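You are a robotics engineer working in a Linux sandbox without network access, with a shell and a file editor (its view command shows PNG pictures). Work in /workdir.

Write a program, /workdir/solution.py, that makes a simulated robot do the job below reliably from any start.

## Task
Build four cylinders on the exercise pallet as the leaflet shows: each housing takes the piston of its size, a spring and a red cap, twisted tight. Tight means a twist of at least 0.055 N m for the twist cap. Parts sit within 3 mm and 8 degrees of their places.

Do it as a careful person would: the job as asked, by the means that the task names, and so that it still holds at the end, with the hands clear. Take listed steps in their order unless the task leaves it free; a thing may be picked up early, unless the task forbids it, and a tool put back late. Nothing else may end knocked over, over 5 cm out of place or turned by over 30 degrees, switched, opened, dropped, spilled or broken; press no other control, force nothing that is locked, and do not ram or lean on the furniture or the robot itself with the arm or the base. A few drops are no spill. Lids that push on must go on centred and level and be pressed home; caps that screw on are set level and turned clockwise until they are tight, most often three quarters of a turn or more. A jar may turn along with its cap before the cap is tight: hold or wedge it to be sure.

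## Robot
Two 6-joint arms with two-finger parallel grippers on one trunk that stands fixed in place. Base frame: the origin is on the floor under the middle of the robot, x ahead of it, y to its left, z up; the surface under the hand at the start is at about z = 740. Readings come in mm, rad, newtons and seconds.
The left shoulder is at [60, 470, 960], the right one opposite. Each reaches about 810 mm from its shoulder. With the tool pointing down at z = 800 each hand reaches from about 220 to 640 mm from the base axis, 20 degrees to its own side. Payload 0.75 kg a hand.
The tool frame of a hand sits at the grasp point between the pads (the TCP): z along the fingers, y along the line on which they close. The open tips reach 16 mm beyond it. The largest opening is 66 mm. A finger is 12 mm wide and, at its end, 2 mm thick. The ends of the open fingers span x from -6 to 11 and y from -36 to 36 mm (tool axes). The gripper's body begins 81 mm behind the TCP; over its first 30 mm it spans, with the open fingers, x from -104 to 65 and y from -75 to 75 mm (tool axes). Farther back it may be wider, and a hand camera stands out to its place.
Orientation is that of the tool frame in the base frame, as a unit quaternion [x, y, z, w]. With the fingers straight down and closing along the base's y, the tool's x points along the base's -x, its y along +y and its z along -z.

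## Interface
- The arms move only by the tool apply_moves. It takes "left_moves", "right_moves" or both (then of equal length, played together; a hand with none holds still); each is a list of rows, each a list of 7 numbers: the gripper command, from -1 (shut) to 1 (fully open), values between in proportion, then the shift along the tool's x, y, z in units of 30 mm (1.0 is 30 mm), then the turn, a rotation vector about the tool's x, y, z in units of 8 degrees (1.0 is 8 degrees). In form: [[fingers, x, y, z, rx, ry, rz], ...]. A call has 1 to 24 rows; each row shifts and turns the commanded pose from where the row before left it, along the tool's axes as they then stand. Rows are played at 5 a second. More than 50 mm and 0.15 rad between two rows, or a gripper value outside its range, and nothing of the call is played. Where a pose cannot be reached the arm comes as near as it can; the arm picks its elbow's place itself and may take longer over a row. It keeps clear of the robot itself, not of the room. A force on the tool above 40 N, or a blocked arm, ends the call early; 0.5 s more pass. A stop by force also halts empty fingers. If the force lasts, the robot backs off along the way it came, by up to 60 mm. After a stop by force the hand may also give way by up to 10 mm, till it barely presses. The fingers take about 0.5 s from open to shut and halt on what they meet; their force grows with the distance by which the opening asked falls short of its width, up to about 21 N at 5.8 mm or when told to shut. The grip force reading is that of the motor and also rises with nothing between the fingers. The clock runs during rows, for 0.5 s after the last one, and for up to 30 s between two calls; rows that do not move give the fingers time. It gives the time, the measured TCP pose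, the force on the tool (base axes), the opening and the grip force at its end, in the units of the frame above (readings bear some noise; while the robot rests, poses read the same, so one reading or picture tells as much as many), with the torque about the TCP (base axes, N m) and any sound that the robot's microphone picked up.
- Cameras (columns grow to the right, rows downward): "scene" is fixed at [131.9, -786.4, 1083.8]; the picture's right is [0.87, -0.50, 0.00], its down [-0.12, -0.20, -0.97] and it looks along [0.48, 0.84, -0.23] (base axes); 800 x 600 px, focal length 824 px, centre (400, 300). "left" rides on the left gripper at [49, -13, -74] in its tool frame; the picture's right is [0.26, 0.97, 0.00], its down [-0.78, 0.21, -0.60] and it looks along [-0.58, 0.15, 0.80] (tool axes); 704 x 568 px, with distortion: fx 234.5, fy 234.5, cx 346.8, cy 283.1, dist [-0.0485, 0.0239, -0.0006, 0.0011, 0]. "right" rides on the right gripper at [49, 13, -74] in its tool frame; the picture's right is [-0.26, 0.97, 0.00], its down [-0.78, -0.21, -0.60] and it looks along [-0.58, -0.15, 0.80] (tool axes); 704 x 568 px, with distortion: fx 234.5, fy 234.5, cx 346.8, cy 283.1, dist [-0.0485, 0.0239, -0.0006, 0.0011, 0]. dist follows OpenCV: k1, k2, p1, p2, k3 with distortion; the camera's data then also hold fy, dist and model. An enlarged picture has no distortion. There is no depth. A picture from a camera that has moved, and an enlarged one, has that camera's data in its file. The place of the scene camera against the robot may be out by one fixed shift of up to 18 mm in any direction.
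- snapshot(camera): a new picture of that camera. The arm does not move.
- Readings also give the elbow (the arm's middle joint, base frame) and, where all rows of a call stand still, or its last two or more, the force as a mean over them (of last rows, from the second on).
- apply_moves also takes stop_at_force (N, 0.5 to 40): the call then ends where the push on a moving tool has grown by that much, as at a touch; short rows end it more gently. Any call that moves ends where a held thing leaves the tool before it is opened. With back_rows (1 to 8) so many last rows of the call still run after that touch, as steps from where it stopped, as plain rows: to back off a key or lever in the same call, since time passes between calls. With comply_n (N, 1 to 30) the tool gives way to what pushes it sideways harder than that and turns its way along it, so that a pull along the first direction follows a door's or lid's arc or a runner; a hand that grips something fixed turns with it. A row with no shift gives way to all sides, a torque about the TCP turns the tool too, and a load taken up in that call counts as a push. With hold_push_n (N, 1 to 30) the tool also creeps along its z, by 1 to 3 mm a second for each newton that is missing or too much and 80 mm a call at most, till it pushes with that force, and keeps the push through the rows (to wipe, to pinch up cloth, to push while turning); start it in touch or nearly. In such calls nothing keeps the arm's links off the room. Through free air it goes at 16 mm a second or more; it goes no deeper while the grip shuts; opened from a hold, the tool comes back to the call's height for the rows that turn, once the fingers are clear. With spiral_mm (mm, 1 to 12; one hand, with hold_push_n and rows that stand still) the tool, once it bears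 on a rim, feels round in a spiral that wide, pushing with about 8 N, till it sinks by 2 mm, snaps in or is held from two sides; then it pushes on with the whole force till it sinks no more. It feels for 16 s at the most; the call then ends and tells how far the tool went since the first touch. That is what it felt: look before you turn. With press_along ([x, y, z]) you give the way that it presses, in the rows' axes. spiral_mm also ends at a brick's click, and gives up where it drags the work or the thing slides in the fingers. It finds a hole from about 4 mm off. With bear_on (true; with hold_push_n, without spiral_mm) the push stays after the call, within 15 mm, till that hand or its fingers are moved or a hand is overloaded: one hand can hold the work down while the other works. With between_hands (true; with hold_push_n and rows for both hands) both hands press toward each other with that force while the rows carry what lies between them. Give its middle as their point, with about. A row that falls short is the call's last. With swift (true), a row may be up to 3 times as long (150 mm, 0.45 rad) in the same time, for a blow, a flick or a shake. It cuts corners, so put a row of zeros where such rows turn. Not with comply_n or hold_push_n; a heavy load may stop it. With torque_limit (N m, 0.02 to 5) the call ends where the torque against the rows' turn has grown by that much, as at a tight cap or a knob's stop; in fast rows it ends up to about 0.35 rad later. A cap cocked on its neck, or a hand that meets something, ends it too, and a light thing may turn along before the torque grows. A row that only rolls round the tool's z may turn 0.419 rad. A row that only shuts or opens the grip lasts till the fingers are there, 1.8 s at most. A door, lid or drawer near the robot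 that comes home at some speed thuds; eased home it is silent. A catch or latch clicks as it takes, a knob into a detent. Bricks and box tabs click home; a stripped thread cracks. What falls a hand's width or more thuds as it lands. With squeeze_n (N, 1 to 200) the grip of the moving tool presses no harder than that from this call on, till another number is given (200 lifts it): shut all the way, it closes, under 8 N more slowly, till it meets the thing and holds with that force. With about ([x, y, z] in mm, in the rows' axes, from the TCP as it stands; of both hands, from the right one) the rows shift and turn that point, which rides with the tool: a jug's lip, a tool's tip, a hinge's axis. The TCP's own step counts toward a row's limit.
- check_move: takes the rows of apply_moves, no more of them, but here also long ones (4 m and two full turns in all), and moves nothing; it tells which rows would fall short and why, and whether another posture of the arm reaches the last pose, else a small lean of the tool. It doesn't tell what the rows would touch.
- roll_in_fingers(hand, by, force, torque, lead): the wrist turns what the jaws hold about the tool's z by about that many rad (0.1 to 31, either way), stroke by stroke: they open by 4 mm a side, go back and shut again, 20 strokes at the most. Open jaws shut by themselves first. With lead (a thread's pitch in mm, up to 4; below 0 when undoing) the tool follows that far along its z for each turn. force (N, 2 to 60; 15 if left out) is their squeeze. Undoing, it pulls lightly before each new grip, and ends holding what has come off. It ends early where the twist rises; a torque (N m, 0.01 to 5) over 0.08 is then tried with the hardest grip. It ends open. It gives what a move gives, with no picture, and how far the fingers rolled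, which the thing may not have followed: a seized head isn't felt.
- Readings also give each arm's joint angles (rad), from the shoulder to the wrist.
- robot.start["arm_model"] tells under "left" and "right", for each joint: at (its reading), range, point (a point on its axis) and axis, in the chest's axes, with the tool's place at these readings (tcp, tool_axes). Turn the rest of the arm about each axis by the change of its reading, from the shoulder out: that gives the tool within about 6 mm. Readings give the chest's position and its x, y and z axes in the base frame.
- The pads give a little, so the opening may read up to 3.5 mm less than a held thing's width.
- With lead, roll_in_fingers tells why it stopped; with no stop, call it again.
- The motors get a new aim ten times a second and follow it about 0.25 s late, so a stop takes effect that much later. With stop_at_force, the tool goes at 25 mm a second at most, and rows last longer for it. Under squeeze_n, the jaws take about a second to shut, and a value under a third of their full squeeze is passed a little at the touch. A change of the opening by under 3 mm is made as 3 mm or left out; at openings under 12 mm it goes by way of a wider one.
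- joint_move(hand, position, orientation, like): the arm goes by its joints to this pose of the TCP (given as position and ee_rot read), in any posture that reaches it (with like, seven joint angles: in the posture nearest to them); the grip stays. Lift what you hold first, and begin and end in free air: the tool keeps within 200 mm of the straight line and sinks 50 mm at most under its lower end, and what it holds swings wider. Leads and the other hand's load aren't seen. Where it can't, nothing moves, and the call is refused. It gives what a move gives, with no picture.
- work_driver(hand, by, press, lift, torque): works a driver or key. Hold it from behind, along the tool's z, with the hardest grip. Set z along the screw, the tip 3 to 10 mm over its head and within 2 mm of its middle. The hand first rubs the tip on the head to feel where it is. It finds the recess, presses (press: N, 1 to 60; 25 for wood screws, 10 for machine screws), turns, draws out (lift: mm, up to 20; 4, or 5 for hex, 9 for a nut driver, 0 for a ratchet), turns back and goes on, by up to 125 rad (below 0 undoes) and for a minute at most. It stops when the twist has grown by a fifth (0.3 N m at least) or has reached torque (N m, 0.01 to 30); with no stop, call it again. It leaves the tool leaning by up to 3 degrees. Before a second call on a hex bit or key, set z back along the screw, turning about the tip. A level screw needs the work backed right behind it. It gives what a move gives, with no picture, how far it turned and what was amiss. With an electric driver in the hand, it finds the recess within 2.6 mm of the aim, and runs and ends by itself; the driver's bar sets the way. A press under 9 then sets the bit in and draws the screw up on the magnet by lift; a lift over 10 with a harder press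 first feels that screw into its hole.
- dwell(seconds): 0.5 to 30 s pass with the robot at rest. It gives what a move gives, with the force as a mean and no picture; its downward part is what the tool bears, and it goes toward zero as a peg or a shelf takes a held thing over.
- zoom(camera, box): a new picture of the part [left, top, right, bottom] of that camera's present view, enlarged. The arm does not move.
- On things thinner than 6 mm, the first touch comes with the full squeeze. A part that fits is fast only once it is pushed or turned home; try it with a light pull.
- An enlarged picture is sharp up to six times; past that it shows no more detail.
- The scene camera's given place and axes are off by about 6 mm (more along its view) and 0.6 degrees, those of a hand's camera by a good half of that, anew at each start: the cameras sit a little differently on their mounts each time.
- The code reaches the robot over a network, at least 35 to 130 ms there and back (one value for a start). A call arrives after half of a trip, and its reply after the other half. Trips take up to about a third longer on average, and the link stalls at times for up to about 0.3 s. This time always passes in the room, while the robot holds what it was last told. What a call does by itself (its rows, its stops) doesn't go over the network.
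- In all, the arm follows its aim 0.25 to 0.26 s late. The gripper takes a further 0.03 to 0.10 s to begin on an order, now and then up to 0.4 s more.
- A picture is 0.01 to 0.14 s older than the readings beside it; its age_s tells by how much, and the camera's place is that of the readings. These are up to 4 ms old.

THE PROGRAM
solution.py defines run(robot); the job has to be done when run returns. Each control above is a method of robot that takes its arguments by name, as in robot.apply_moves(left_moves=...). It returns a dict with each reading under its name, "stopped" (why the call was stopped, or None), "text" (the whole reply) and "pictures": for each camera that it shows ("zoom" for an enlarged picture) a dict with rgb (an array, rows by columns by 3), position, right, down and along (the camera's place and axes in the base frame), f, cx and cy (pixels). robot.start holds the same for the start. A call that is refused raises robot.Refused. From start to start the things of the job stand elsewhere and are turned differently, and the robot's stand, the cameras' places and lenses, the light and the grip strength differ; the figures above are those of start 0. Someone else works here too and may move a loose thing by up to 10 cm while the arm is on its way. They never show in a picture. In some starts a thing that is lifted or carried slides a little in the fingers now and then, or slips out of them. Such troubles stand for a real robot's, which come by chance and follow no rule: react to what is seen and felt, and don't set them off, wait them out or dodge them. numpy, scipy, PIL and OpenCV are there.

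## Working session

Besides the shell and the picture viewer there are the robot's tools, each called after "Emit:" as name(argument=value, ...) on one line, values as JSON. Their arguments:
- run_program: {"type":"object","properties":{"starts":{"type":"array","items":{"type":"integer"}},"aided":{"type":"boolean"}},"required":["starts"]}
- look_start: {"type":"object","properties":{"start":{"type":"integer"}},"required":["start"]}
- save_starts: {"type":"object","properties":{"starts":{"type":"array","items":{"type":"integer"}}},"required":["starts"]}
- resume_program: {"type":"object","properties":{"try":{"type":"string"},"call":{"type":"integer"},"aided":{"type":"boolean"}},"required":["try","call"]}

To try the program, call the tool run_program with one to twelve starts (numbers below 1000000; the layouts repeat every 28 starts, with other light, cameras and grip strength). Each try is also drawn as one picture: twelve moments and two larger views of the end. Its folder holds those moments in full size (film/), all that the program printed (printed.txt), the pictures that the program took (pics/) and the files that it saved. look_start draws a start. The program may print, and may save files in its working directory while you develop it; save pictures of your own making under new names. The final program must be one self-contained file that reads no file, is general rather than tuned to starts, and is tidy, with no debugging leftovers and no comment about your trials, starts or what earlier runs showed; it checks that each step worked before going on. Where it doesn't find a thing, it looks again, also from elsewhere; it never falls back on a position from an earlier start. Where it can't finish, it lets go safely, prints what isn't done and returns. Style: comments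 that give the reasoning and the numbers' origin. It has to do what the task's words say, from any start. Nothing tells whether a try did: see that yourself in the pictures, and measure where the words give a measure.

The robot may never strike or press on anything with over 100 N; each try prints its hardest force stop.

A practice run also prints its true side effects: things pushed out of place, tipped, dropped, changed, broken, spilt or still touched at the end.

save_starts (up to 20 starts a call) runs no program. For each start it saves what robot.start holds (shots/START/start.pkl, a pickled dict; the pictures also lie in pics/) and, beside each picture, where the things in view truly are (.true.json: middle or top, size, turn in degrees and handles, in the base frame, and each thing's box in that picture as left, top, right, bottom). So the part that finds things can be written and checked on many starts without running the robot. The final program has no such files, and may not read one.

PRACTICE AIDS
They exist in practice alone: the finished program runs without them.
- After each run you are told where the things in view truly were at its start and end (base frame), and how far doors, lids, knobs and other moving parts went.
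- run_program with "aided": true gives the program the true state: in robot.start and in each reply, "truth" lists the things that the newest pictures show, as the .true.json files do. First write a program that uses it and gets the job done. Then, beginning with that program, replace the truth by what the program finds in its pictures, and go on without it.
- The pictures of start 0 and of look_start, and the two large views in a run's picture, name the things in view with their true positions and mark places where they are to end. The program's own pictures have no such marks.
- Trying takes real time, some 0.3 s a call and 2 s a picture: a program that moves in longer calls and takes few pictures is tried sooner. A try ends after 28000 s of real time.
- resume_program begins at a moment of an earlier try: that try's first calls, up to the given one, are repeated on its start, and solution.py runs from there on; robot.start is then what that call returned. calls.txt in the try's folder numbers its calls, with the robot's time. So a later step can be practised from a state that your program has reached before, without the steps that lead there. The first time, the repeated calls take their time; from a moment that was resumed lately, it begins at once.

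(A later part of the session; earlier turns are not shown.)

View /workdir/v/m.png

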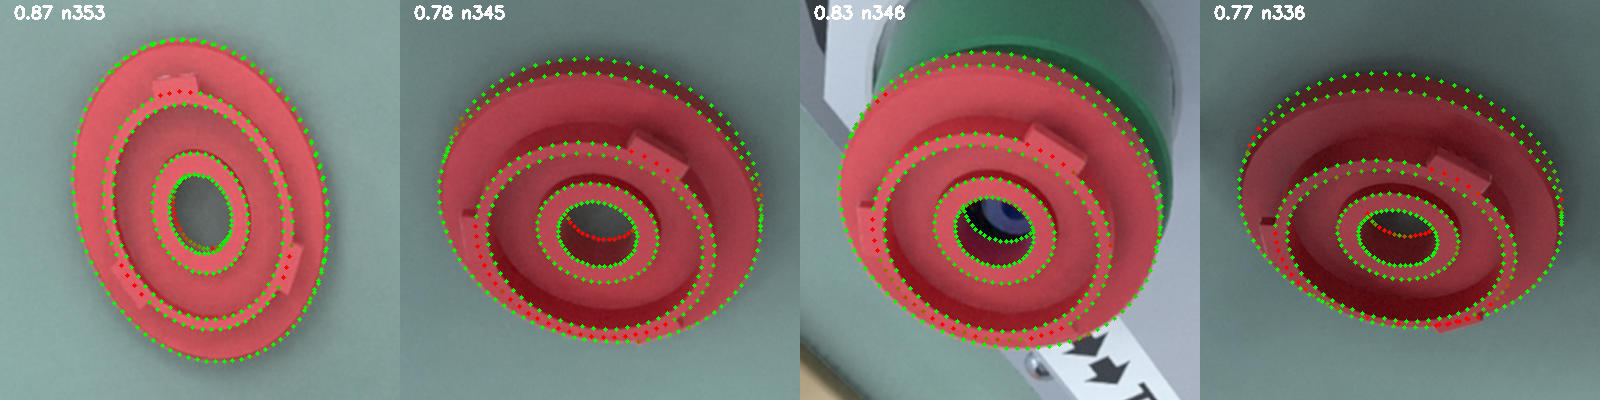

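```bash
cd /workdir && wc -l src/*.py && cat src/a_base.py && cat src/c_parts.py
```

```text
  115 src/a_base.py
  310 src/b_vision.py
  143 src/c_parts.py
  269 src/d_arm.py
   62 src/e_room.py
  107 src/f_finding.py
  133 src/g_calibration.py
  189 src/h_planning.py
  494 src/i_job.py
 1822 total
import itertools
from contextlib import suppress
from dataclasses import dataclass
from functools import cache
from operator import itemgetter

import cv2
import numpy as np
from numpy.lib.stride_tricks import sliding_window_view
from scipy.optimize import least_squares
from scipy.spatial import ConvexHull
from scipy.spatial.transform import Rotation

# ---------------------------------------------------------------- geometry

UP = np.array([0.0, 0.0, 1.0])
DEG = np.pi / 180
norm = np.linalg.norm
SCORE = itemgetter(0)  # fits and options are tuples that begin with their score or cost


def unit(v):
    v = np.asarray(v, float)
    return v / np.maximum(norm(v, axis=-1, keepdims=True), 1e-12)


def rot(v):
    """The rotation matrix of a rotation vector."""
    return cv2.Rodrigues(np.asarray(v, float))[0]


def rotvec(R):
    return Rotation.from_matrix(R).as_rotvec()


def angle(a, b):
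    return np.arccos(np.clip(unit(a) @ unit(b), -1, 1))


def swing(a, b):
    """The least rotation that takes direction a to direction b."""
    return rot(unit(np.cross(a, b)) * angle(a, b))


def pose(R=np.eye(3), p=(0, 0, 0)):
    T = np.eye(4)
    T[:3, :3], T[:3, 3] = R, p
    return T


def inv(T):
    return pose(T[:3, :3].T, -T[:3, :3].T @ T[:3, 3])


def apply(T, P):
    return np.asarray(P, float) @ T[:3, :3].T + T[:3, 3]


def shifted(T, d):
    return pose(T[:3, :3], T[:3, 3] + d)


def turned(T, R, about):
    return pose(R @ T[:3, :3], about + R @ (T[:3, 3] - about))


def level(az):
    return np.array([np.cos(az), np.sin(az), 0.0])


def between(A, B, t):
    """The pose a share t of the way from A to B."""
    return pose(A[:3, :3] @ rot(t * rotvec(A[:3, :3].T @ B[:3, :3])), A[:3, 3] + t * (B[:3, 3] - A[:3, 3]))


def apart(A, B):
    """The distance and the angle between two poses."""
    return norm(A[:3, 3] - B[:3, 3]), norm(rotvec(A[:3, :3].T @ B[:3, :3]))


# DEV-BEGIN
np.set_printoptions(precision=1, suppress=True, linewidth=200)
SHOWN = [0]
QUIET = [False]
ROBOT = [None]


def note(*a):
    with open("log.txt", "a") as f:
        print("#%d" % getattr(ROBOT[0], "n", 0), *[("%.2f" % x if isinstance(x, (float, np.floating)) else x) for x in a], file=f)


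def show(v, items, name, extra=None):
    if QUIET[0]:
        return
    im = v.rgb[:, :, ::-1].copy()
    for S, T in items:
        for u in v.outline(S, T)[1][::2]:
            cv2.circle(im, tuple(np.round(u * 16).astype(int)), 14, (255, 0, 255), -1, cv2.LINE_AA, 4)
    n = getattr(ROBOT[0], "n", 0)
    cv2.imwrite(f"x{n:04d}_{name.replace(' ', '_')}.jpg", im, [cv2.IMWRITE_JPEG_QUALITY, 80])
    import pickle
    if KEEP[0]:
        np.savez(f"x{n:04d}_{name}", png=cv2.imencode(".png", v.rgb)[1], f=v.f, centre=v.centre, camera=v.camera, table=v.table,
                 rest=np.frombuffer(pickle.dumps(([(NAME(S), T) for S, T in v.covers], [(NAME(S), T) for S, T in items], extra)), np.uint8))


KEEP = [True]
NAMES = {}


def NAME(S):
    return NAMES.get(id(S)) or getattr(S, 'width', None)

# DEV-END
from b_vision import *  # DEV
# ---------------------------------------------------------------- the things
# All sizes are in mm and were measured by fitting outlines to enlarged pictures.

TABLE, BOARD, PLATE, POCKET = 740.0, 748.0, 792.7, 3.85
CLEAR = 0.55  # true fits find a larger share of a part's edges than this, false ones a smaller
POCKETS = {"far left": (56, 34.1), "far right": (56, -34.1), "near left": (-56, 34.1), "near right": (-56, -34.1)}


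class Pallet:
    """The top plate, seen from its middle: pockets, centre hole, outline, label."""
    freedom, colour = 6, None

    def __init__(self):
        E = [ring(2.75, 0, 1, step=0.7)]
        for c in POCKETS.values():
            E += [ring(21.75, 0, -1, c, 4), ring(20.7, 0, 1, c)]
        L, W, cut = 83.1, 57.2, 11
        C = [(L, W - cut, 0), (L - cut, W, 0), (cut - L, W, 0), (-L, W - cut, 0)]
        C += [(-x, -y, 0) for x, y, _ in C]
        E += [stroke(a, b, step=2.5) for a, b in zip(C, C[1:] + C[:1])]
        C = np.array([(-22.65, -57.1, 0), (28, -57.1, 0), (28, -41.1, 0), (-22.65, -41.1, 0)])
        E += [stroke(a, b, np.cross(UP, unit(b - a))) for a, b in zip(C, np.roll(C, -1, 0))]
        self.top = np.concatenate(E)
        self.floors = [(ring(20.6, -POCKET, 0, c), c) for c in POCKETS.values()]

    def edges(self, eye):
        E = [self.top]
        for F, c in self.floors:
            d = eye - F[:, :3]
            E.append(F[norm(F[:, :2] - d[:, :2] * F[:, 2:3] / d[:, 2:] - c, axis=1) < 20.2])
        return np.concatenate(E)


@dataclass(eq=False)
class Kind:
    name: str
    shape: object
    hull: list  # cylinders (r, z0, z1) that enclose it
    tilts: tuple  # the ways it can rest: (degrees, number of directions)
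    spot: float  # the radius of the patch of colour that it makes from above
    grain: float  # the step in which it is sought in a picture
    grip: float  # the height on its axis at which the fingertips take it
    past: float  # how far they reach past the axis
    width: float  # what lies between them then
    short: float  # how far short of its place it comes down
    dip: float  # the angle by which it is tipped then: its far edge low, or below 0 its near edge
    # Heights of its foot over the pocket's floor:
    mouth: float  # as it begins to go in
    safe: float  # from which it may be let go
    goal: float  # to which the fingers take it
    seat: float  # when it is home
    hover: float = 1.6  # how far over the mouth it is lined up; more if the piston's rod stands in its way
    firm: float = 1.5  # the push, in mm of the hand's lag, at which it goes no further
    squeeze: float = 200
    makeshifts: tuple = ()  # other grips on it as it lies: (height on its axis, width, degrees from crosswise)

    def __post_init__(self):
        self.middle = UP * self.shape.height / 2
        self.skin = np.concatenate([ring(r, z, step=6)[:, :3] for r, z0, z1 in self.hull for z in (z0, z1)])
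        self.bulk = Convex(self.skin + 1.5 * unit(self.skin - self.middle))


def housing(colour, bore):
    shape = Turned(colour, [(17.35, 20, 0.65, 24.15), (17.35, 19.4, 0, 25), (bore, 12.3, 0, 24), (0, 20, 0.65, 4)],
                   [(20, 0.65, 0), (20, 24.15, 0), (19.4, 25, 0), (17.35, 25, 1), (12.3, 24, -1), (bore, 24, 1)],
                   [(20, 0.65, 24.15)], 1.5)
    return Kind(colour + " housing", shape, [(20, 0, 25)], ((0, 1), (20, 8), (90, 12)), spot=18, grain=1.0,
                grip=15, past=2, width=40, short=2.8, dip=4 * DEG, mouth=POCKET, safe=2.95, goal=1.4, seat=0)


def piston(colour, r, dip):
    shape = Turned(colour, [(0, r, 0.5, 3.95), (0, 4.27, 0, 23.8), (0, 3.7, 0, 24.4)],
                   [(r, 0.5, 0), (r, 3.95, 0), (4.27, 23.8, 0), (3.7, 24.4, 0), (1.9, 24.4, 1), (4.27, 3.95, 0)],
                   [(r, 0.5, 3.95), (4.27, 3.95, 23.8)], 0.9)
    return Kind(colour + " piston", shape, [(r, 0, 4), (4.3, 4, 24.4)], ((0, 1), (27, 10), (102, 30)), spot=6, grain=0.7,
                grip=17, past=2, width=8.5, short=2.8, dip=dip * DEG, mouth=24, safe=19, goal=17, seat=2.95,
                makeshifts=((2.2, 2 * r, 0), (12.2, 25, 90)))


PALLET = Pallet()
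GREEN, YELLOW, SILVER = housing("green", 10.8), housing("yellow", 10.8), housing("silver", 8.5)
BLUE, BRASS = piston("blue", 9.75, 7), piston("brass", 7.8, 4)  # the brass one has less play, and wedges if tipped far
ROD_ENDS = {kind: Turned(kind.shape.colour, [(0, 4.27, 0, 23.8), (0, 3.7, 0, 24.4)],
                         [(4.27, 23.8, 0), (3.7, 24.4, 0), (1.9, 24.4, 1)], [(4.27, 22, 23.8)], 0.4) for kind in (BLUE, BRASS)}
SPRING = Kind("black spring", Coil(), [(7, 0, 17.45)], ((0, 1), (90, 19)), spot=6, grain=0.5,
              grip=11.5, past=2, width=14, short=1.8, dip=-8 * DEG, mouth=26.4, safe=23.8, goal=20.5, seat=6.4,
              hover=2.4, squeeze=8, makeshifts=((8.7, 18, 0), (8.7, 19, 90)))
CAP = Kind("red cap", Turned("red", [(4.9, 20, 4.4, 7.2), (5.2, 19.2, 4.4, 8), (4.9, 14, 0, 7.2)],
                             [(20, 4.4, 0), (20, 7.2, 0), (4.9, 7.4, 1)], [(20, 4.4, 7.2)], 1.5),
           [(15, 0, 4.4), (20, 4.4, 8)], ((0, 1), (18, 6)), spot=18, grain=1.0,
           grip=5, past=0, width=40, short=2.8, dip=2 * DEG, mouth=25.4, safe=24.7, goal=22.6, seat=21.95,
           hover=2.9, firm=3)
KINDS = GREEN, YELLOW, SILVER, CAP, BLUE, BRASS, SPRING  # the large ones first

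# What the leaflet shows in each pocket, in the order of its steps. The far
# pockets come first, so that no hand has to reach over a part just set in.
LEAFLET = {"far left": (SILVER, BRASS, SPRING, CAP), "far right": (YELLOW, BLUE, SPRING, CAP),
           "near left": (GREEN, BLUE, SPRING, CAP), "near right": (GREEN, BLUE, SPRING, CAP)}


def tipped(T, mid, tilts):
    """T, tipped about its point mid by each (degrees, number of directions)."""
    return [turned(T, rot(T[:3, :3] @ level(2 * np.pi * k / n) * t * DEG), apply(T, mid))
            for t, n in tilts for k in range(n)]


def outside(flat, height):
    """The distance from a prism, given those from its wall and from its ends."""
    return np.hypot(np.maximum(flat, 0), np.maximum(height, 0)) + np.minimum(np.maximum(flat, height), 0)


class Part:
    def __init__(self, kind, T):
        self.kind, self.pose = kind, T
        self.gaps = None  # mm by mm round it, the distance from the board and the hoses

    @property
    def middle(self):
        return apply(self.pose, self.kind.middle)

    @property
    def lowest(self):
        return apply(self.pose, self.kind.skin)[:, 2].min()

    @property
    def lies(self):
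        return abs(self.pose[2, 2]) < 0.5

    def distance(self, P):
        Q = apply(inv(self.pose), P)
        r = np.hypot(Q[:, 0], Q[:, 1])
        return np.min([outside(r - R, np.maximum(z0 - Q[:, 2], Q[:, 2] - z1)) for R, z0, z1 in self.kind.hull])

    def headroom(self, P):
        """The least distance of these points from the low things round it.
        Off its map there may be a plug, 10 mm high, anywhere."""
        if self.gaps is None:
            return np.inf
        cell = np.round(P[:, :2] - self.middle[:2]).astype(int) + len(self.gaps) // 2
        mapped = ((cell >= 0) & (cell < len(self.gaps))).all(1)
        flat = np.where(mapped, self.gaps[tuple(np.where(mapped, cell.T, 0))], -30)
        return outside(flat, P[:, 2] - np.where(mapped, BOARD, TABLE + 10)).min()
```

```bash
cd /workdir && cat src/i_job.py | head -420
```

```text
from h_planning import *  # DEV
# ---------------------------------------------------------------- the job

SLIGHTLY = ((0, 1), (9, 6))  # the tilts tried on a part whose pose is roughly known
TIGHT = 0.06  # N m, a little over the task's 0.055
EMPTY = 4.0  # shut fingers read less than this with nothing between them; on a rod they read 7
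OVERHEAD = 757.0  # the height at which parts are sought from above: the middle of one on a board


class Job:
    def __init__(self, robot):
        self.arms = [Arm(robot, side) for side in ("left", "right")]
        self.arm = self.arms[0]  # the one at work; the other waits at home
        self.room = Room()
        self.blanks = []  # (kind, point, eye) of spots that a closer look did not bear out
        self.last_seen = {}  # where a part of each kind was before it went missing
        self.twists = {pocket: [] for pocket in LEAFLET}  # what each stroke on its cap felt
        self.misses = 0  # how often the held part has failed to go in

    # ------------------------------------------------------------ getting about

    def by_turn(self):
        """The arms, the one at work first."""
        return sorted(self.arms, key=lambda arm: arm is not self.arm)

    def travel(self, arm, H):
        """Take the hand to H over everything that is known or may be in the way."""
        if arm is not self.arm:
            self.travel(self.arm, self.arm.home)
            self.arm = arm
        P = hand_points(round(arm.opening if arm.held is None else arm.span))
        if arm.held:
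            P = np.r_[P, apply(arm.held.pose, arm.held.kind.skin)]
        ends = [apply(T, P) for T in (arm.hand, H)]
        need = min(15, *map(self.room.clearance, ends)) - 1

        def clear(Q):
            # A part not yet seen may stand up to 785 high, so the hand climbs away from both ends.
            least = min(800, *(E[:, 2].min() + 0.4 * norm(Q[0, :2] - E[0, :2]) for E in ends))
            return Q[:, 2].min() > least - 3 and self.room.clearance(Q) > need

        for lift in (0, 0.05, 0.1, 0.15, 0.22, 0.3):
            path = arm.arc(arm.joints(H), lift)
            if all(clear(apply(arm.hand_at(q), P)) for q in path):
                break
        note("  travel", arm.side, H[:3, 3], "lift", lift, "rows", len(path), "q", arm.joints(H))  # DEV
        arm.follow(path)

    def recover(self):
        """After a mishap: keep what the fingers still hold, and get clear."""
        arm = self.arm
        if arm.held and arm.width < EMPTY:
            self.last_seen[arm.held.kind] = arm.hand[:3, 3]
            arm.held = None
        if arm.held is None:
            arm.fingers(max(arm.opening, arm.width + 12))
        if arm.hand[2, 3] < 860:
            with suppress(Mishap):  # a joint may be at its end
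                arm.rise(30)
        if arm.adrift:
            arm.anchor()

    # ------------------------------------------------------------ finding

    def missing(self):
        """The kinds of which some are still to be built in."""
        return {kind for pocket, kinds in LEAFLET.items() for kind in kinds[len(self.room.built[pocket]):]}

    def scan(self, point, wanted, least):
        """Look down on the table round a point and bring the list of loose parts
        up to date. Spots count from the score least. Gives the wanted parts seen."""
        point, room = np.array([*point[:2], OVERHEAD]), self.room
        arm = self.arms[int(point[1] < room.pallet[1, 3])]
        if abs(point[1] - room.pallet[1, 3]) < 80 and point[0] < room.pallet[0, 3]:
            arm = self.arm
        H = viewpoint(arm, point - room.pallet[:3, 1] * max(0, 110 + apply(inv(room.pallet), point)[1] - WALL))
        if H is None:
            return []
        self.travel(arm, H)
        view = arm.look()
        ground, found = Ground(view, point, 120), []
        show(view, [], "scan")  # DEV

        def shows_at(part):
            return view.eye + (part.middle - view.eye) * (OVERHEAD - view.eye[2]) / (part.middle[2] - view.eye[2])

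        for kind in [kind for kind in KINDS if kind in self.missing()]:
            spots = ground.spots(kind)
            old = [part for part in room.loose if part.kind is kind and ground.shows(shows_at(part), kind.spot + 10)]
            for part in old:
                here = any(norm(p - shows_at(part)) < 10 for _, p in spots)
                if not here or (kind is wanted and norm(part.middle - point) < 40):
                    room.loose.remove(part)  # gone, or about to be taken and so measured anew
            for score, p in spots:
                view.covers = [(part.kind.bulk, part.pose) for part in room.parts]
                known = any(part.kind is kind and norm(p - shows_at(part)) < 10 for part in room.loose)
                before = [part for part in old if norm(p - shows_at(part)) < 10]
                looks = [eye for k, q, eye in self.blanks if k is kind and norm(p - q) < 8]
                blank = len(looks) > 2 or any(norm(eye - view.eye) < 45 for eye in looks)
                if known or not view.shows(p[None])[0]:
                    continue
                # Many things look like a spring from afar, so unwanted ones count only where they may be in the way.
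                strayed = kind in self.last_seen and norm(p - self.last_seen[kind]) < 120
                worth = (score > least or strayed) if kind is wanted else score > 0.6 and (kind is not SPRING or norm(p - point) < 60)
                if before or (worth and not blank and room.fixtures(p[None]) > 4):
                    part = self.recognise(arm, kind, p)
                    if part:
                        room.loose.append(part)
                        found.append(part)
                    else:
                        self.blanks.append((kind, p, view.eye))
        return [part for part in found if part.kind is wanted]

    def recognise(self, arm, kind, p):
        """The part that makes a spot at p, if an enlarged picture bears it out."""
        view = arm.look(p, 58)
        view.covers += self.room.covers()
        score, T = identify(view, kind, p)
        part = Part(kind, T)
        note("  recognise", kind.name, score, part.middle, "tilt", angle(T[:3, 2], UP) / DEG, "low", part.lowest, "tint", tinted(view, kind, T))  # DEV
        show(view, [(kind.shape, T)], "rec")  # DEV
        if score < CLEAR or tinted(view, kind, T) < 0.6 or not TABLE - 12 < part.lowest < BOARD + 20:
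            return None
        view.covers.append((kind.bulk, T))
        settled(part, view.eye, 0)
        part.gaps = Ground(view, np.array([*part.middle[:2], BOARD]), 45).gaps()
        return part

    def seek(self, kind):
        """A loose part of this kind, just seen from straight above."""
        room = self.room
        for part in room.loose:
            if part.kind is kind and part.lowest > PLATE - 10:  # it has just missed its place
                return part
        side = -1 if kind in (SPRING, CAP) else 1  # where its board is
        grid = [(x, side * y) for y in (220, 370, -220, -370, 480, -480) for x in (-50, 110)]
        grid += [(-170, y) for y in (0, 180, -180, 360, -360)] + [(140, 0)]
        for least in (0.6, 0.3):
            places = [apply(room.pallet, [x, y, 0]) for x, y in grid]
            if kind in self.last_seen:  # it has been moved by 100 mm at the most, or has rolled
                near = [self.last_seen[kind] + [x, y, 0] for x, y in ((0, 0), (-80, 0), (0, 70), (0, -70), (70, 0))]
                places = near + sorted(places, key=lambda p: norm(p - near[0]))
            for _ in range(50):
                known = sorted((part for part in room.loose if part.kind is kind), key=self.order)
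                if not known and not places:
                    break
                point = known[0].middle if known else places.pop(0)
                for part in self.scan(point, kind, least):
                    if norm(part.middle[:2] - point[:2]) < 40:
                        self.last_seen.pop(kind, None)
                        return part
                if known:
                    note("  GONE", kind.name, point)  # DEV
                    room.loose = [part for part in room.loose if part is not known[0]]
                    self.last_seen[kind] = point
                    places = [point + [x, y, 0] for x, y in ((0, 0), (-80, 0), (0, 70), (0, -70), (70, 0))] + places
            self.blanks = []
        raise Unfinished(f"no {kind.name} was found")

    def order(self, part):
        """Parts that gave no trouble come first, and of them the one just set down or else the nearest."""
        return len(self.room.tried_on(part)), norm(part.middle - apply(self.room.pallet, [*STAGES[0], 0]))

    def watch(self, arm, part, reach):
        """Measure a loose part from close by."""
        view = arm.look(part.middle, part.kind.shape.radius + reach + 14)
        view.covers += self.room.covers([part])
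        score, T = sight(view, part.kind, part.pose, reach, SLIGHTLY, reach / 2)
        note("  watch", part.kind.name, score, "moved", apply(T, part.kind.middle) - part.middle, "tilt", angle(T[:3, 2], UP) / DEG, "low", Part(part.kind, T).lowest)  # DEV
        show(view, [(part.kind.shape, T)], "watch")  # DEV
        if score < CLEAR - 0.1:
            self.room.loose.remove(part)
            self.last_seen[part.kind] = part.middle
            raise Mishap(f"the {part.kind.name} is not where it was")
        part.pose = T
        settled(part, view.eye, 1.0)

    def measure_held(self, arm, sunk=False):
        """Measure how the part sits in the fingers. It can only slide, or swing about the line
        between them; as it mostly has done neither, another pose must fit clearly better. True if it shows."""
        part, kind = arm.held, arm.held.kind
        if arm.width < EMPTY:
            raise Mishap(f"the {kind.name} has slipped out")
        view = arm.look(arm.load.middle, kind.shape.radius + 24)
        view.covers += self.room.covers()
        prior = arm.load.pose  # DEV
        score, T = view.find(kind.shape, [arm.load.pose], 2.5, 0.4)
        if sunk:  # with its foot hidden in the housing, the fit cannot tell its distance
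            T = arm.load.pose
        if score < CLEAR:
            for a in (0,) if sunk else range(-60, 61, 20):
                other, S = sight(view, kind, turned(arm.load.pose, rot(arm.hand[:3, 1] * a * DEG), arm.hand[:3, 3]), 8, SLIGHTLY, 4)
                X = inv(arm.hand) @ S
                if other > max(score + 0.1, CLEAR) and abs(apply(X, kind.middle)[1]) < 1.5:
                    score, T = other, S
        X = inv(arm.hand) @ T
        note("  held", score, "slid", X[:3, 3] - part.pose[:3, 3], "swung", angle(X[:3, 2], part.pose[:3, 2]) / DEG, "pitch", angle(X[:3, 2], -UP) / DEG, "w", arm.width, "y", apply(X, UP * kind.grip)[1])  # DEV
        show(view, [(part.kind.shape, T)], "held", (prior, arm.hand))  # DEV
        if score > CLEAR - 0.05:
            part.pose = X
        return score > CLEAR / 2

    # ------------------------------------------------------------ taking and setting down

    def take(self, part, pocket):
        kind = part.kind
        for _ in range(3):
            grasp = plan(self.room, self.arms, part, pocket)
            if grasp is None:
                self.room.tried.append(pose(p=part.middle))
                raise Mishap(f"no way to grasp the {kind.name}")
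            arm, H, way = grasp.arm, grasp.hand, grasp.way
            note(" grasp", arm.side, "cost", grasp.cost, "lean", np.arccos(-H[2, 2]) / DEG, "pitch", angle(-H[:3, 2], part.pose[:3, 2]) / DEG, "way", way, "span", grasp.span, "open", grasp.opening)  # DEV
            self.room.tried.append(H)
            arm.opening = grasp.opening
            # The part is sure to show between the fingers only from straight behind the grasp.
            behind = shifted(H, 40 * H[:3, 2] / H[2, 2])
            self.travel(arm, behind if arm.reaches(behind) else shifted(H, -40 * way))
            middle, axis = part.middle, part.pose[:3, 2]
            self.watch(arm, part, 16)
            if angle(axis, part.pose[:3, 2]) < 9 * DEG:
                break
            self.room.tried.pop()
        H = turned(shifted(H, part.middle - middle), swing(axis, part.pose[:3, 2]), part.middle)
        if apart(arm.hand, shifted(H, -40 * way))[0] > 12:
            arm.glide(shifted(H, -36 * way), 10)
        # On a lying part, too low only brushes the table, but too high misses it.
        offset, height = H[:3, 3] - part.middle - 0.5 * UP * part.lies, 1.2 if kind is CAP or part.lies else 2.0
        for _ in range(3):
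            arm.home_in(pose(H[:3, :3], part.middle + offset), way, (2.0, 2.0, height))
            self.watch(arm, part, 5)
            miss = arm.hand[:3, 3] - part.middle - offset
            if norm(miss[:2]) < 2.8 and abs(miss[2]) < height + 0.5:
                break
        else:
            raise Mishap(f"the hand did not get to the {kind.name}")
        arm.fingers(0, kind.squeeze)
        note("  shut", "miss", miss, "w", arm.width)  # DEV
        X = inv(arm.hand) @ part.pose
        X[1, 3] -= apply(X, kind.middle)[1]  # the fingers have centred it
        if kind is SPRING and X[2, 2] > 0:  # its top is the end toward the hand
            X = X @ pose(about_y(np.pi), 2 * kind.middle)
        # The pads give by up to 3.5 mm; a makeshift grip may have any width.
        if not (-4.5 < arm.width - kind.width < 1.5 if grasp.span == kind.width else arm.width > EMPTY):
            arm.opening = grasp.opening
            raise Mishap(f"the fingers did not close on the {kind.name}")
        arm.held, arm.span = Part(kind, X), grasp.span
        self.room.loose.remove(part)
        arm.rise(32)

    def release(self, arm):
        """Open the fingers and lift them off. Gives the part, where it was let go."""
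        part = arm.load
        arm.held = None
        arm.fingers(arm.span + 14, part.kind.squeeze)
        arm.rise(28)
        return part

    def set_down(self, arm, pocket):
        H = way_down(self.room, self.arms, arm, pocket)
        if H is None:
            raise Unfinished(f"there is no place to set the {arm.held.kind.name} down")
        self.travel(arm, shifted(H, 25 * UP))
        self.measure_held(arm)
        arm.glide(shifted(arm.hand, UP * (TABLE + 7 - arm.load.lowest)), 4)
        lag = arm.lag
        while arm.load.lowest > TABLE + 0.6 and arm.lag < lag + 2:
            arm.shift(-UP * np.clip(arm.load.lowest - TABLE, 1, 2.5))
        note("  set down", arm.load.lowest - TABLE, "tilt", angle(arm.load.pose[:3, 2], UP) / DEG)  # DEV
        self.room.loose.append(self.release(arm))

    # ------------------------------------------------------------ building

    def see_housing(self, arm, pocket, other):
        """The foot of the pocket's housing, as a picture from here has it: its 0.7 mm of play
        and the arm's remaining error, about as much, then cancel. The part other may hide some of it."""
        floor = self.room.floor(pocket)
        if not self.room.built[pocket]:
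            return floor
        housing = self.room.built[pocket][0]
        view = arm.look(floor + 18 * UP, 40)
        view.covers += [(other.kind.bulk, other.pose)] + self.room.covers([housing])
        guesses = view.at_depths([pose(p=floor)], housing.kind.middle, (-2, 0, 2))
        score, T = view.find(housing.kind.shape, guesses, 3, 0.5, freedom=3)
        note("    housing", score, T[:3, 3] - floor, "n", len(view.last[0]))  # DEV
        show(view, [(housing.kind.shape, T)], "housing", housing.pose)  # DEV
        housing.pose = T if score > 0.45 and norm(T[:3, 3] - floor) < 3.5 else pose(p=floor)
        return housing.pose[:3, 3]

    def insert(self, arm, pocket, az):
        """Bring the held part in short of its place with one edge low. That edge dips
        in, and as the part moves on, the wall that it meets centres it. True if it is in."""
        kind, floor = arm.held.kind, self.room.floor(pocket)
        way, bearing = arm.slant(floor), arm.bearing(floor)
        axes = about_z(bearing)  # outward, sideways, up
        drop = kind.hull[0][0] * np.sin(abs(kind.dip))  # of the low edge below the foot's middle
        entry = axes @ [-kind.short, -0.5, kind.mouth + drop + kind.hover]
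        self.travel(arm, carrying(arm.held.pose, floor + entry - 22 * way, az, kind.dip, bearing))
        if not self.measure_held(arm):
            return False
        floor = self.see_housing(arm, pocket, arm.load)
        H = carrying(arm.held.pose, floor + entry, az, kind.dip, bearing)
        if not reaches_along(arm, H, way):
            return False  # the part has swung in the fingers
        arm.home_in(H, way, (1.0 if kind is SPRING else 1.4, 0.9, 1.2), arm.held.pose[:3, 3])

        def foot():
            return (arm.load.pose[:3, 3] - floor) @ axes

        # Each step goes only onward, so that no joint has to cross its band. The arm also
        # sticks for a step in free air, so a halt counts as a touch only at the mouth.
        lag = arm.lag
        for _ in range(16):
            (x, y, z), push = foot(), arm.lag - lag
            note("    lower", foot(), "push", push)  # DEV
            resting = push > 1.3 and kind.mouth - drop - 0.3 < z < entry[2] - 1.3
            if z < kind.goal + 0.4 or push > 5 or (z < kind.safe and push > kind.firm and (x > 1.0 or not resting)):
                break
            down = 0.3 if resting and x < 1.0 else np.clip(z - kind.goal, 1, 2)
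            out = 1.5 - x if resting else -x if z < kind.mouth + drop - 0.5 else 0
            arm.shift(axes @ [np.clip(out, 0.15 * down, 1.5), np.clip(-y - 0.3, 0, 0.6), -down])
        self.measure_held(arm, sunk=kind.mouth - kind.safe > 2)
        note("  down", foot(), "spare", kind.safe - foot()[2], "tilt", arm.load.pose[:2, 2] @ axes[:2, :2] / DEG)  # DEV
        return foot()[2] < kind.safe and norm(foot()[:2]) < 4

    def at_home(self, pocket):
        """Whether the picture shows the pocket's last part in its place."""
        arm, built, floor = self.arm, self.room.built[pocket], self.room.floor(pocket)
        part, kind = built[-1], built[-1].kind
        inside = kind in (SPRING, BLUE, BRASS)
        if inside:
            floor = self.see_housing(arm, pocket, part)
        view = arm.look(part.middle, 40)
        view.covers += self.room.covers(built[1:] if inside else built)
        if inside:  # only the rod shows; if it stood too high, it would seem off centre
            rod = built[1].kind
            seat = pose(p=floor + UP * rod.seat)
            score, T = view.find(ROD_ENDS[rod], [seat], 10, 0.3, freedom=2)
            good = score > 0.35 and apart(T, seat)[0] < 2.3
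            if kind is SPRING:
                good = good and coiled_round(view, T) and end_bare(view, rod, T)
            show(view, [(ROD_ENDS[rod], T)], "seated", seat)  # DEV
        else:
            seat = pose(p=floor + UP * kind.seat)
            score, T = sight(view, kind, seat, 5, ((0, 1), (6, 6)), 2)
            off = T[:3, 3] - seat[:3, 3]
            # Until it is pressed, a cap may ride 2 mm high on its spring.
            riding = 1.5 if kind is CAP and not self.twists[pocket] else 0
            good = score > 0.4 and norm(off[:2]) < 3.2 and -4 < off[2] < 1.8 + riding and angle(T[:3, 2], UP) < (2.5 + riding / 2) * DEG
            if good and kind is CAP:  # the fingertips will be aimed by it
                part.pose[:2, 3] = T[:2, 3]
            show(view, [(kind.shape, T)], "seated", seat)  # DEV
        note(" seated?", kind.name, good, score, T[:3, 3] - seat[:3, 3], "tilt", angle(T[:3, 2], UP) / DEG)  # DEV
        return good

    def confirm(self, pocket):
        """Check on the pocket's last part, from two places if need be. If it is
        not home, it then counts as loose where it is seen, or else as missing."""
        room, floor = self.room, self.room.floor(pocket)
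        if self.at_home(pocket):
            return True
        arm, H = lookout(room, self.by_turn(), pocket)
        arm.opening = 56
        self.travel(arm, H)
        if self.at_home(pocket):
            return True
        kind = room.built[pocket].pop().kind
        view = arm.look(floor + UP * (kind.mouth + 8), 50)
        view.covers += room.covers()
        score, T = sight(view, kind, pose(p=floor + UP * kind.mouth), 14, SLIGHTLY + kind.tilts[1:], 5)
        note(" astray", score, T[:3, 3] - floor, "tilt", angle(T[:3, 2], UP) / DEG)  # DEV
        show(view, [(kind.shape, T)], "astray")  # DEV
        if score > CLEAR - 0.1:
            room.loose.append(Part(kind, T))
        else:
            self.last_seen[kind] = floor
        return False

    def turn_cap(self, pocket):
        """One stroke with both fingertips pressed on the cap's top. A grip on its rim would take the
        housing along; this way the housing is wedged against the pocket's floor. Notes the twist
        felt in the stroke's first 39 degrees, in which a fresh cap still runs free: its stop is at 45."""
        built = self.room.built[pocket]
        top = apply(built[-1].pose, UP * CAP.shape.height)
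        arm, poses = strokes(self.room, self.by_turn(), pocket)
        way, arm.opening = arm.slant(top), SPREAD
        self.travel(arm, shifted(poses[0], -22 * way))
        if not self.confirm(pocket):
            return
        shift = (built[-1].middle - top) * [1, 1, 0]
        poses = [shifted(H, shift) for H in poses]
        arm.opening = SPREAD
        if apart(arm.hand, poses[0])[0] > 40:
            self.travel(arm, shifted(poses[0], -22 * way))
        arm.home_in(shifted(poses[0], 2.5 * UP), way, (1.5, 1.5, 2))
        arm.play([arm.bearing_down(poses[0], PRESS * t) for t in (0.1, 0.25, 0.5, 0.75, 1, 1)])
        aims, felt = [arm.bearing_down(H, PRESS, onward) for H, onward in zip(poses, poses[1:])], []
        for piece in (aims[:4], aims[4:7], aims[7:10], aims[10:]):
            arm.play(piece)
            felt.append(arm.twist(top + shift))
        H = arm.hand
        note("  twist", arm.side, "lean", np.arccos(-poses[0][2, 2]) / DEG, "drift", apply(H, [5.05, 0, 0]) - top - shift, "F", arm.reply[arm.side + "_force"][2], np.array(felt) * 100)  # DEV
        arm.play([arm.bearing_down(H, PRESS * t) for t in (0.5, 0)] + [arm.bearing_down(shifted(H, UP * z), 0) for z in (8, 16, 22)])
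        self.twists[pocket].append(np.mean(felt[:3]))

    def gain(self, pocket):
        """The twist that the cap has taken at its stop: that of the last two strokes, less the first one's,
        which is all friction. Pressed as they are, the fingertips give about 0.11 N m before they slide."""
        felt = self.twists[pocket]
        return np.mean(felt[-2:]) - felt[0] if len(felt) >= 3 else 0.0

    def advance(self, pocket, step):
        """Do the next thing toward this step of the leaflet. True once it is done."""
        kind, built, arm = LEAFLET[pocket][step], self.room.built[pocket], self.arm
        if len(built) > step:
            if kind is CAP and self.gain(pocket) < TIGHT and len(self.twists[pocket]) < 6:
                self.turn_cap(pocket)
                return False
            if kind is CAP: note(" GAIN", self.gain(pocket) * 100, len(self.twists[pocket]))  # DEV
            return self.confirm(pocket)
```

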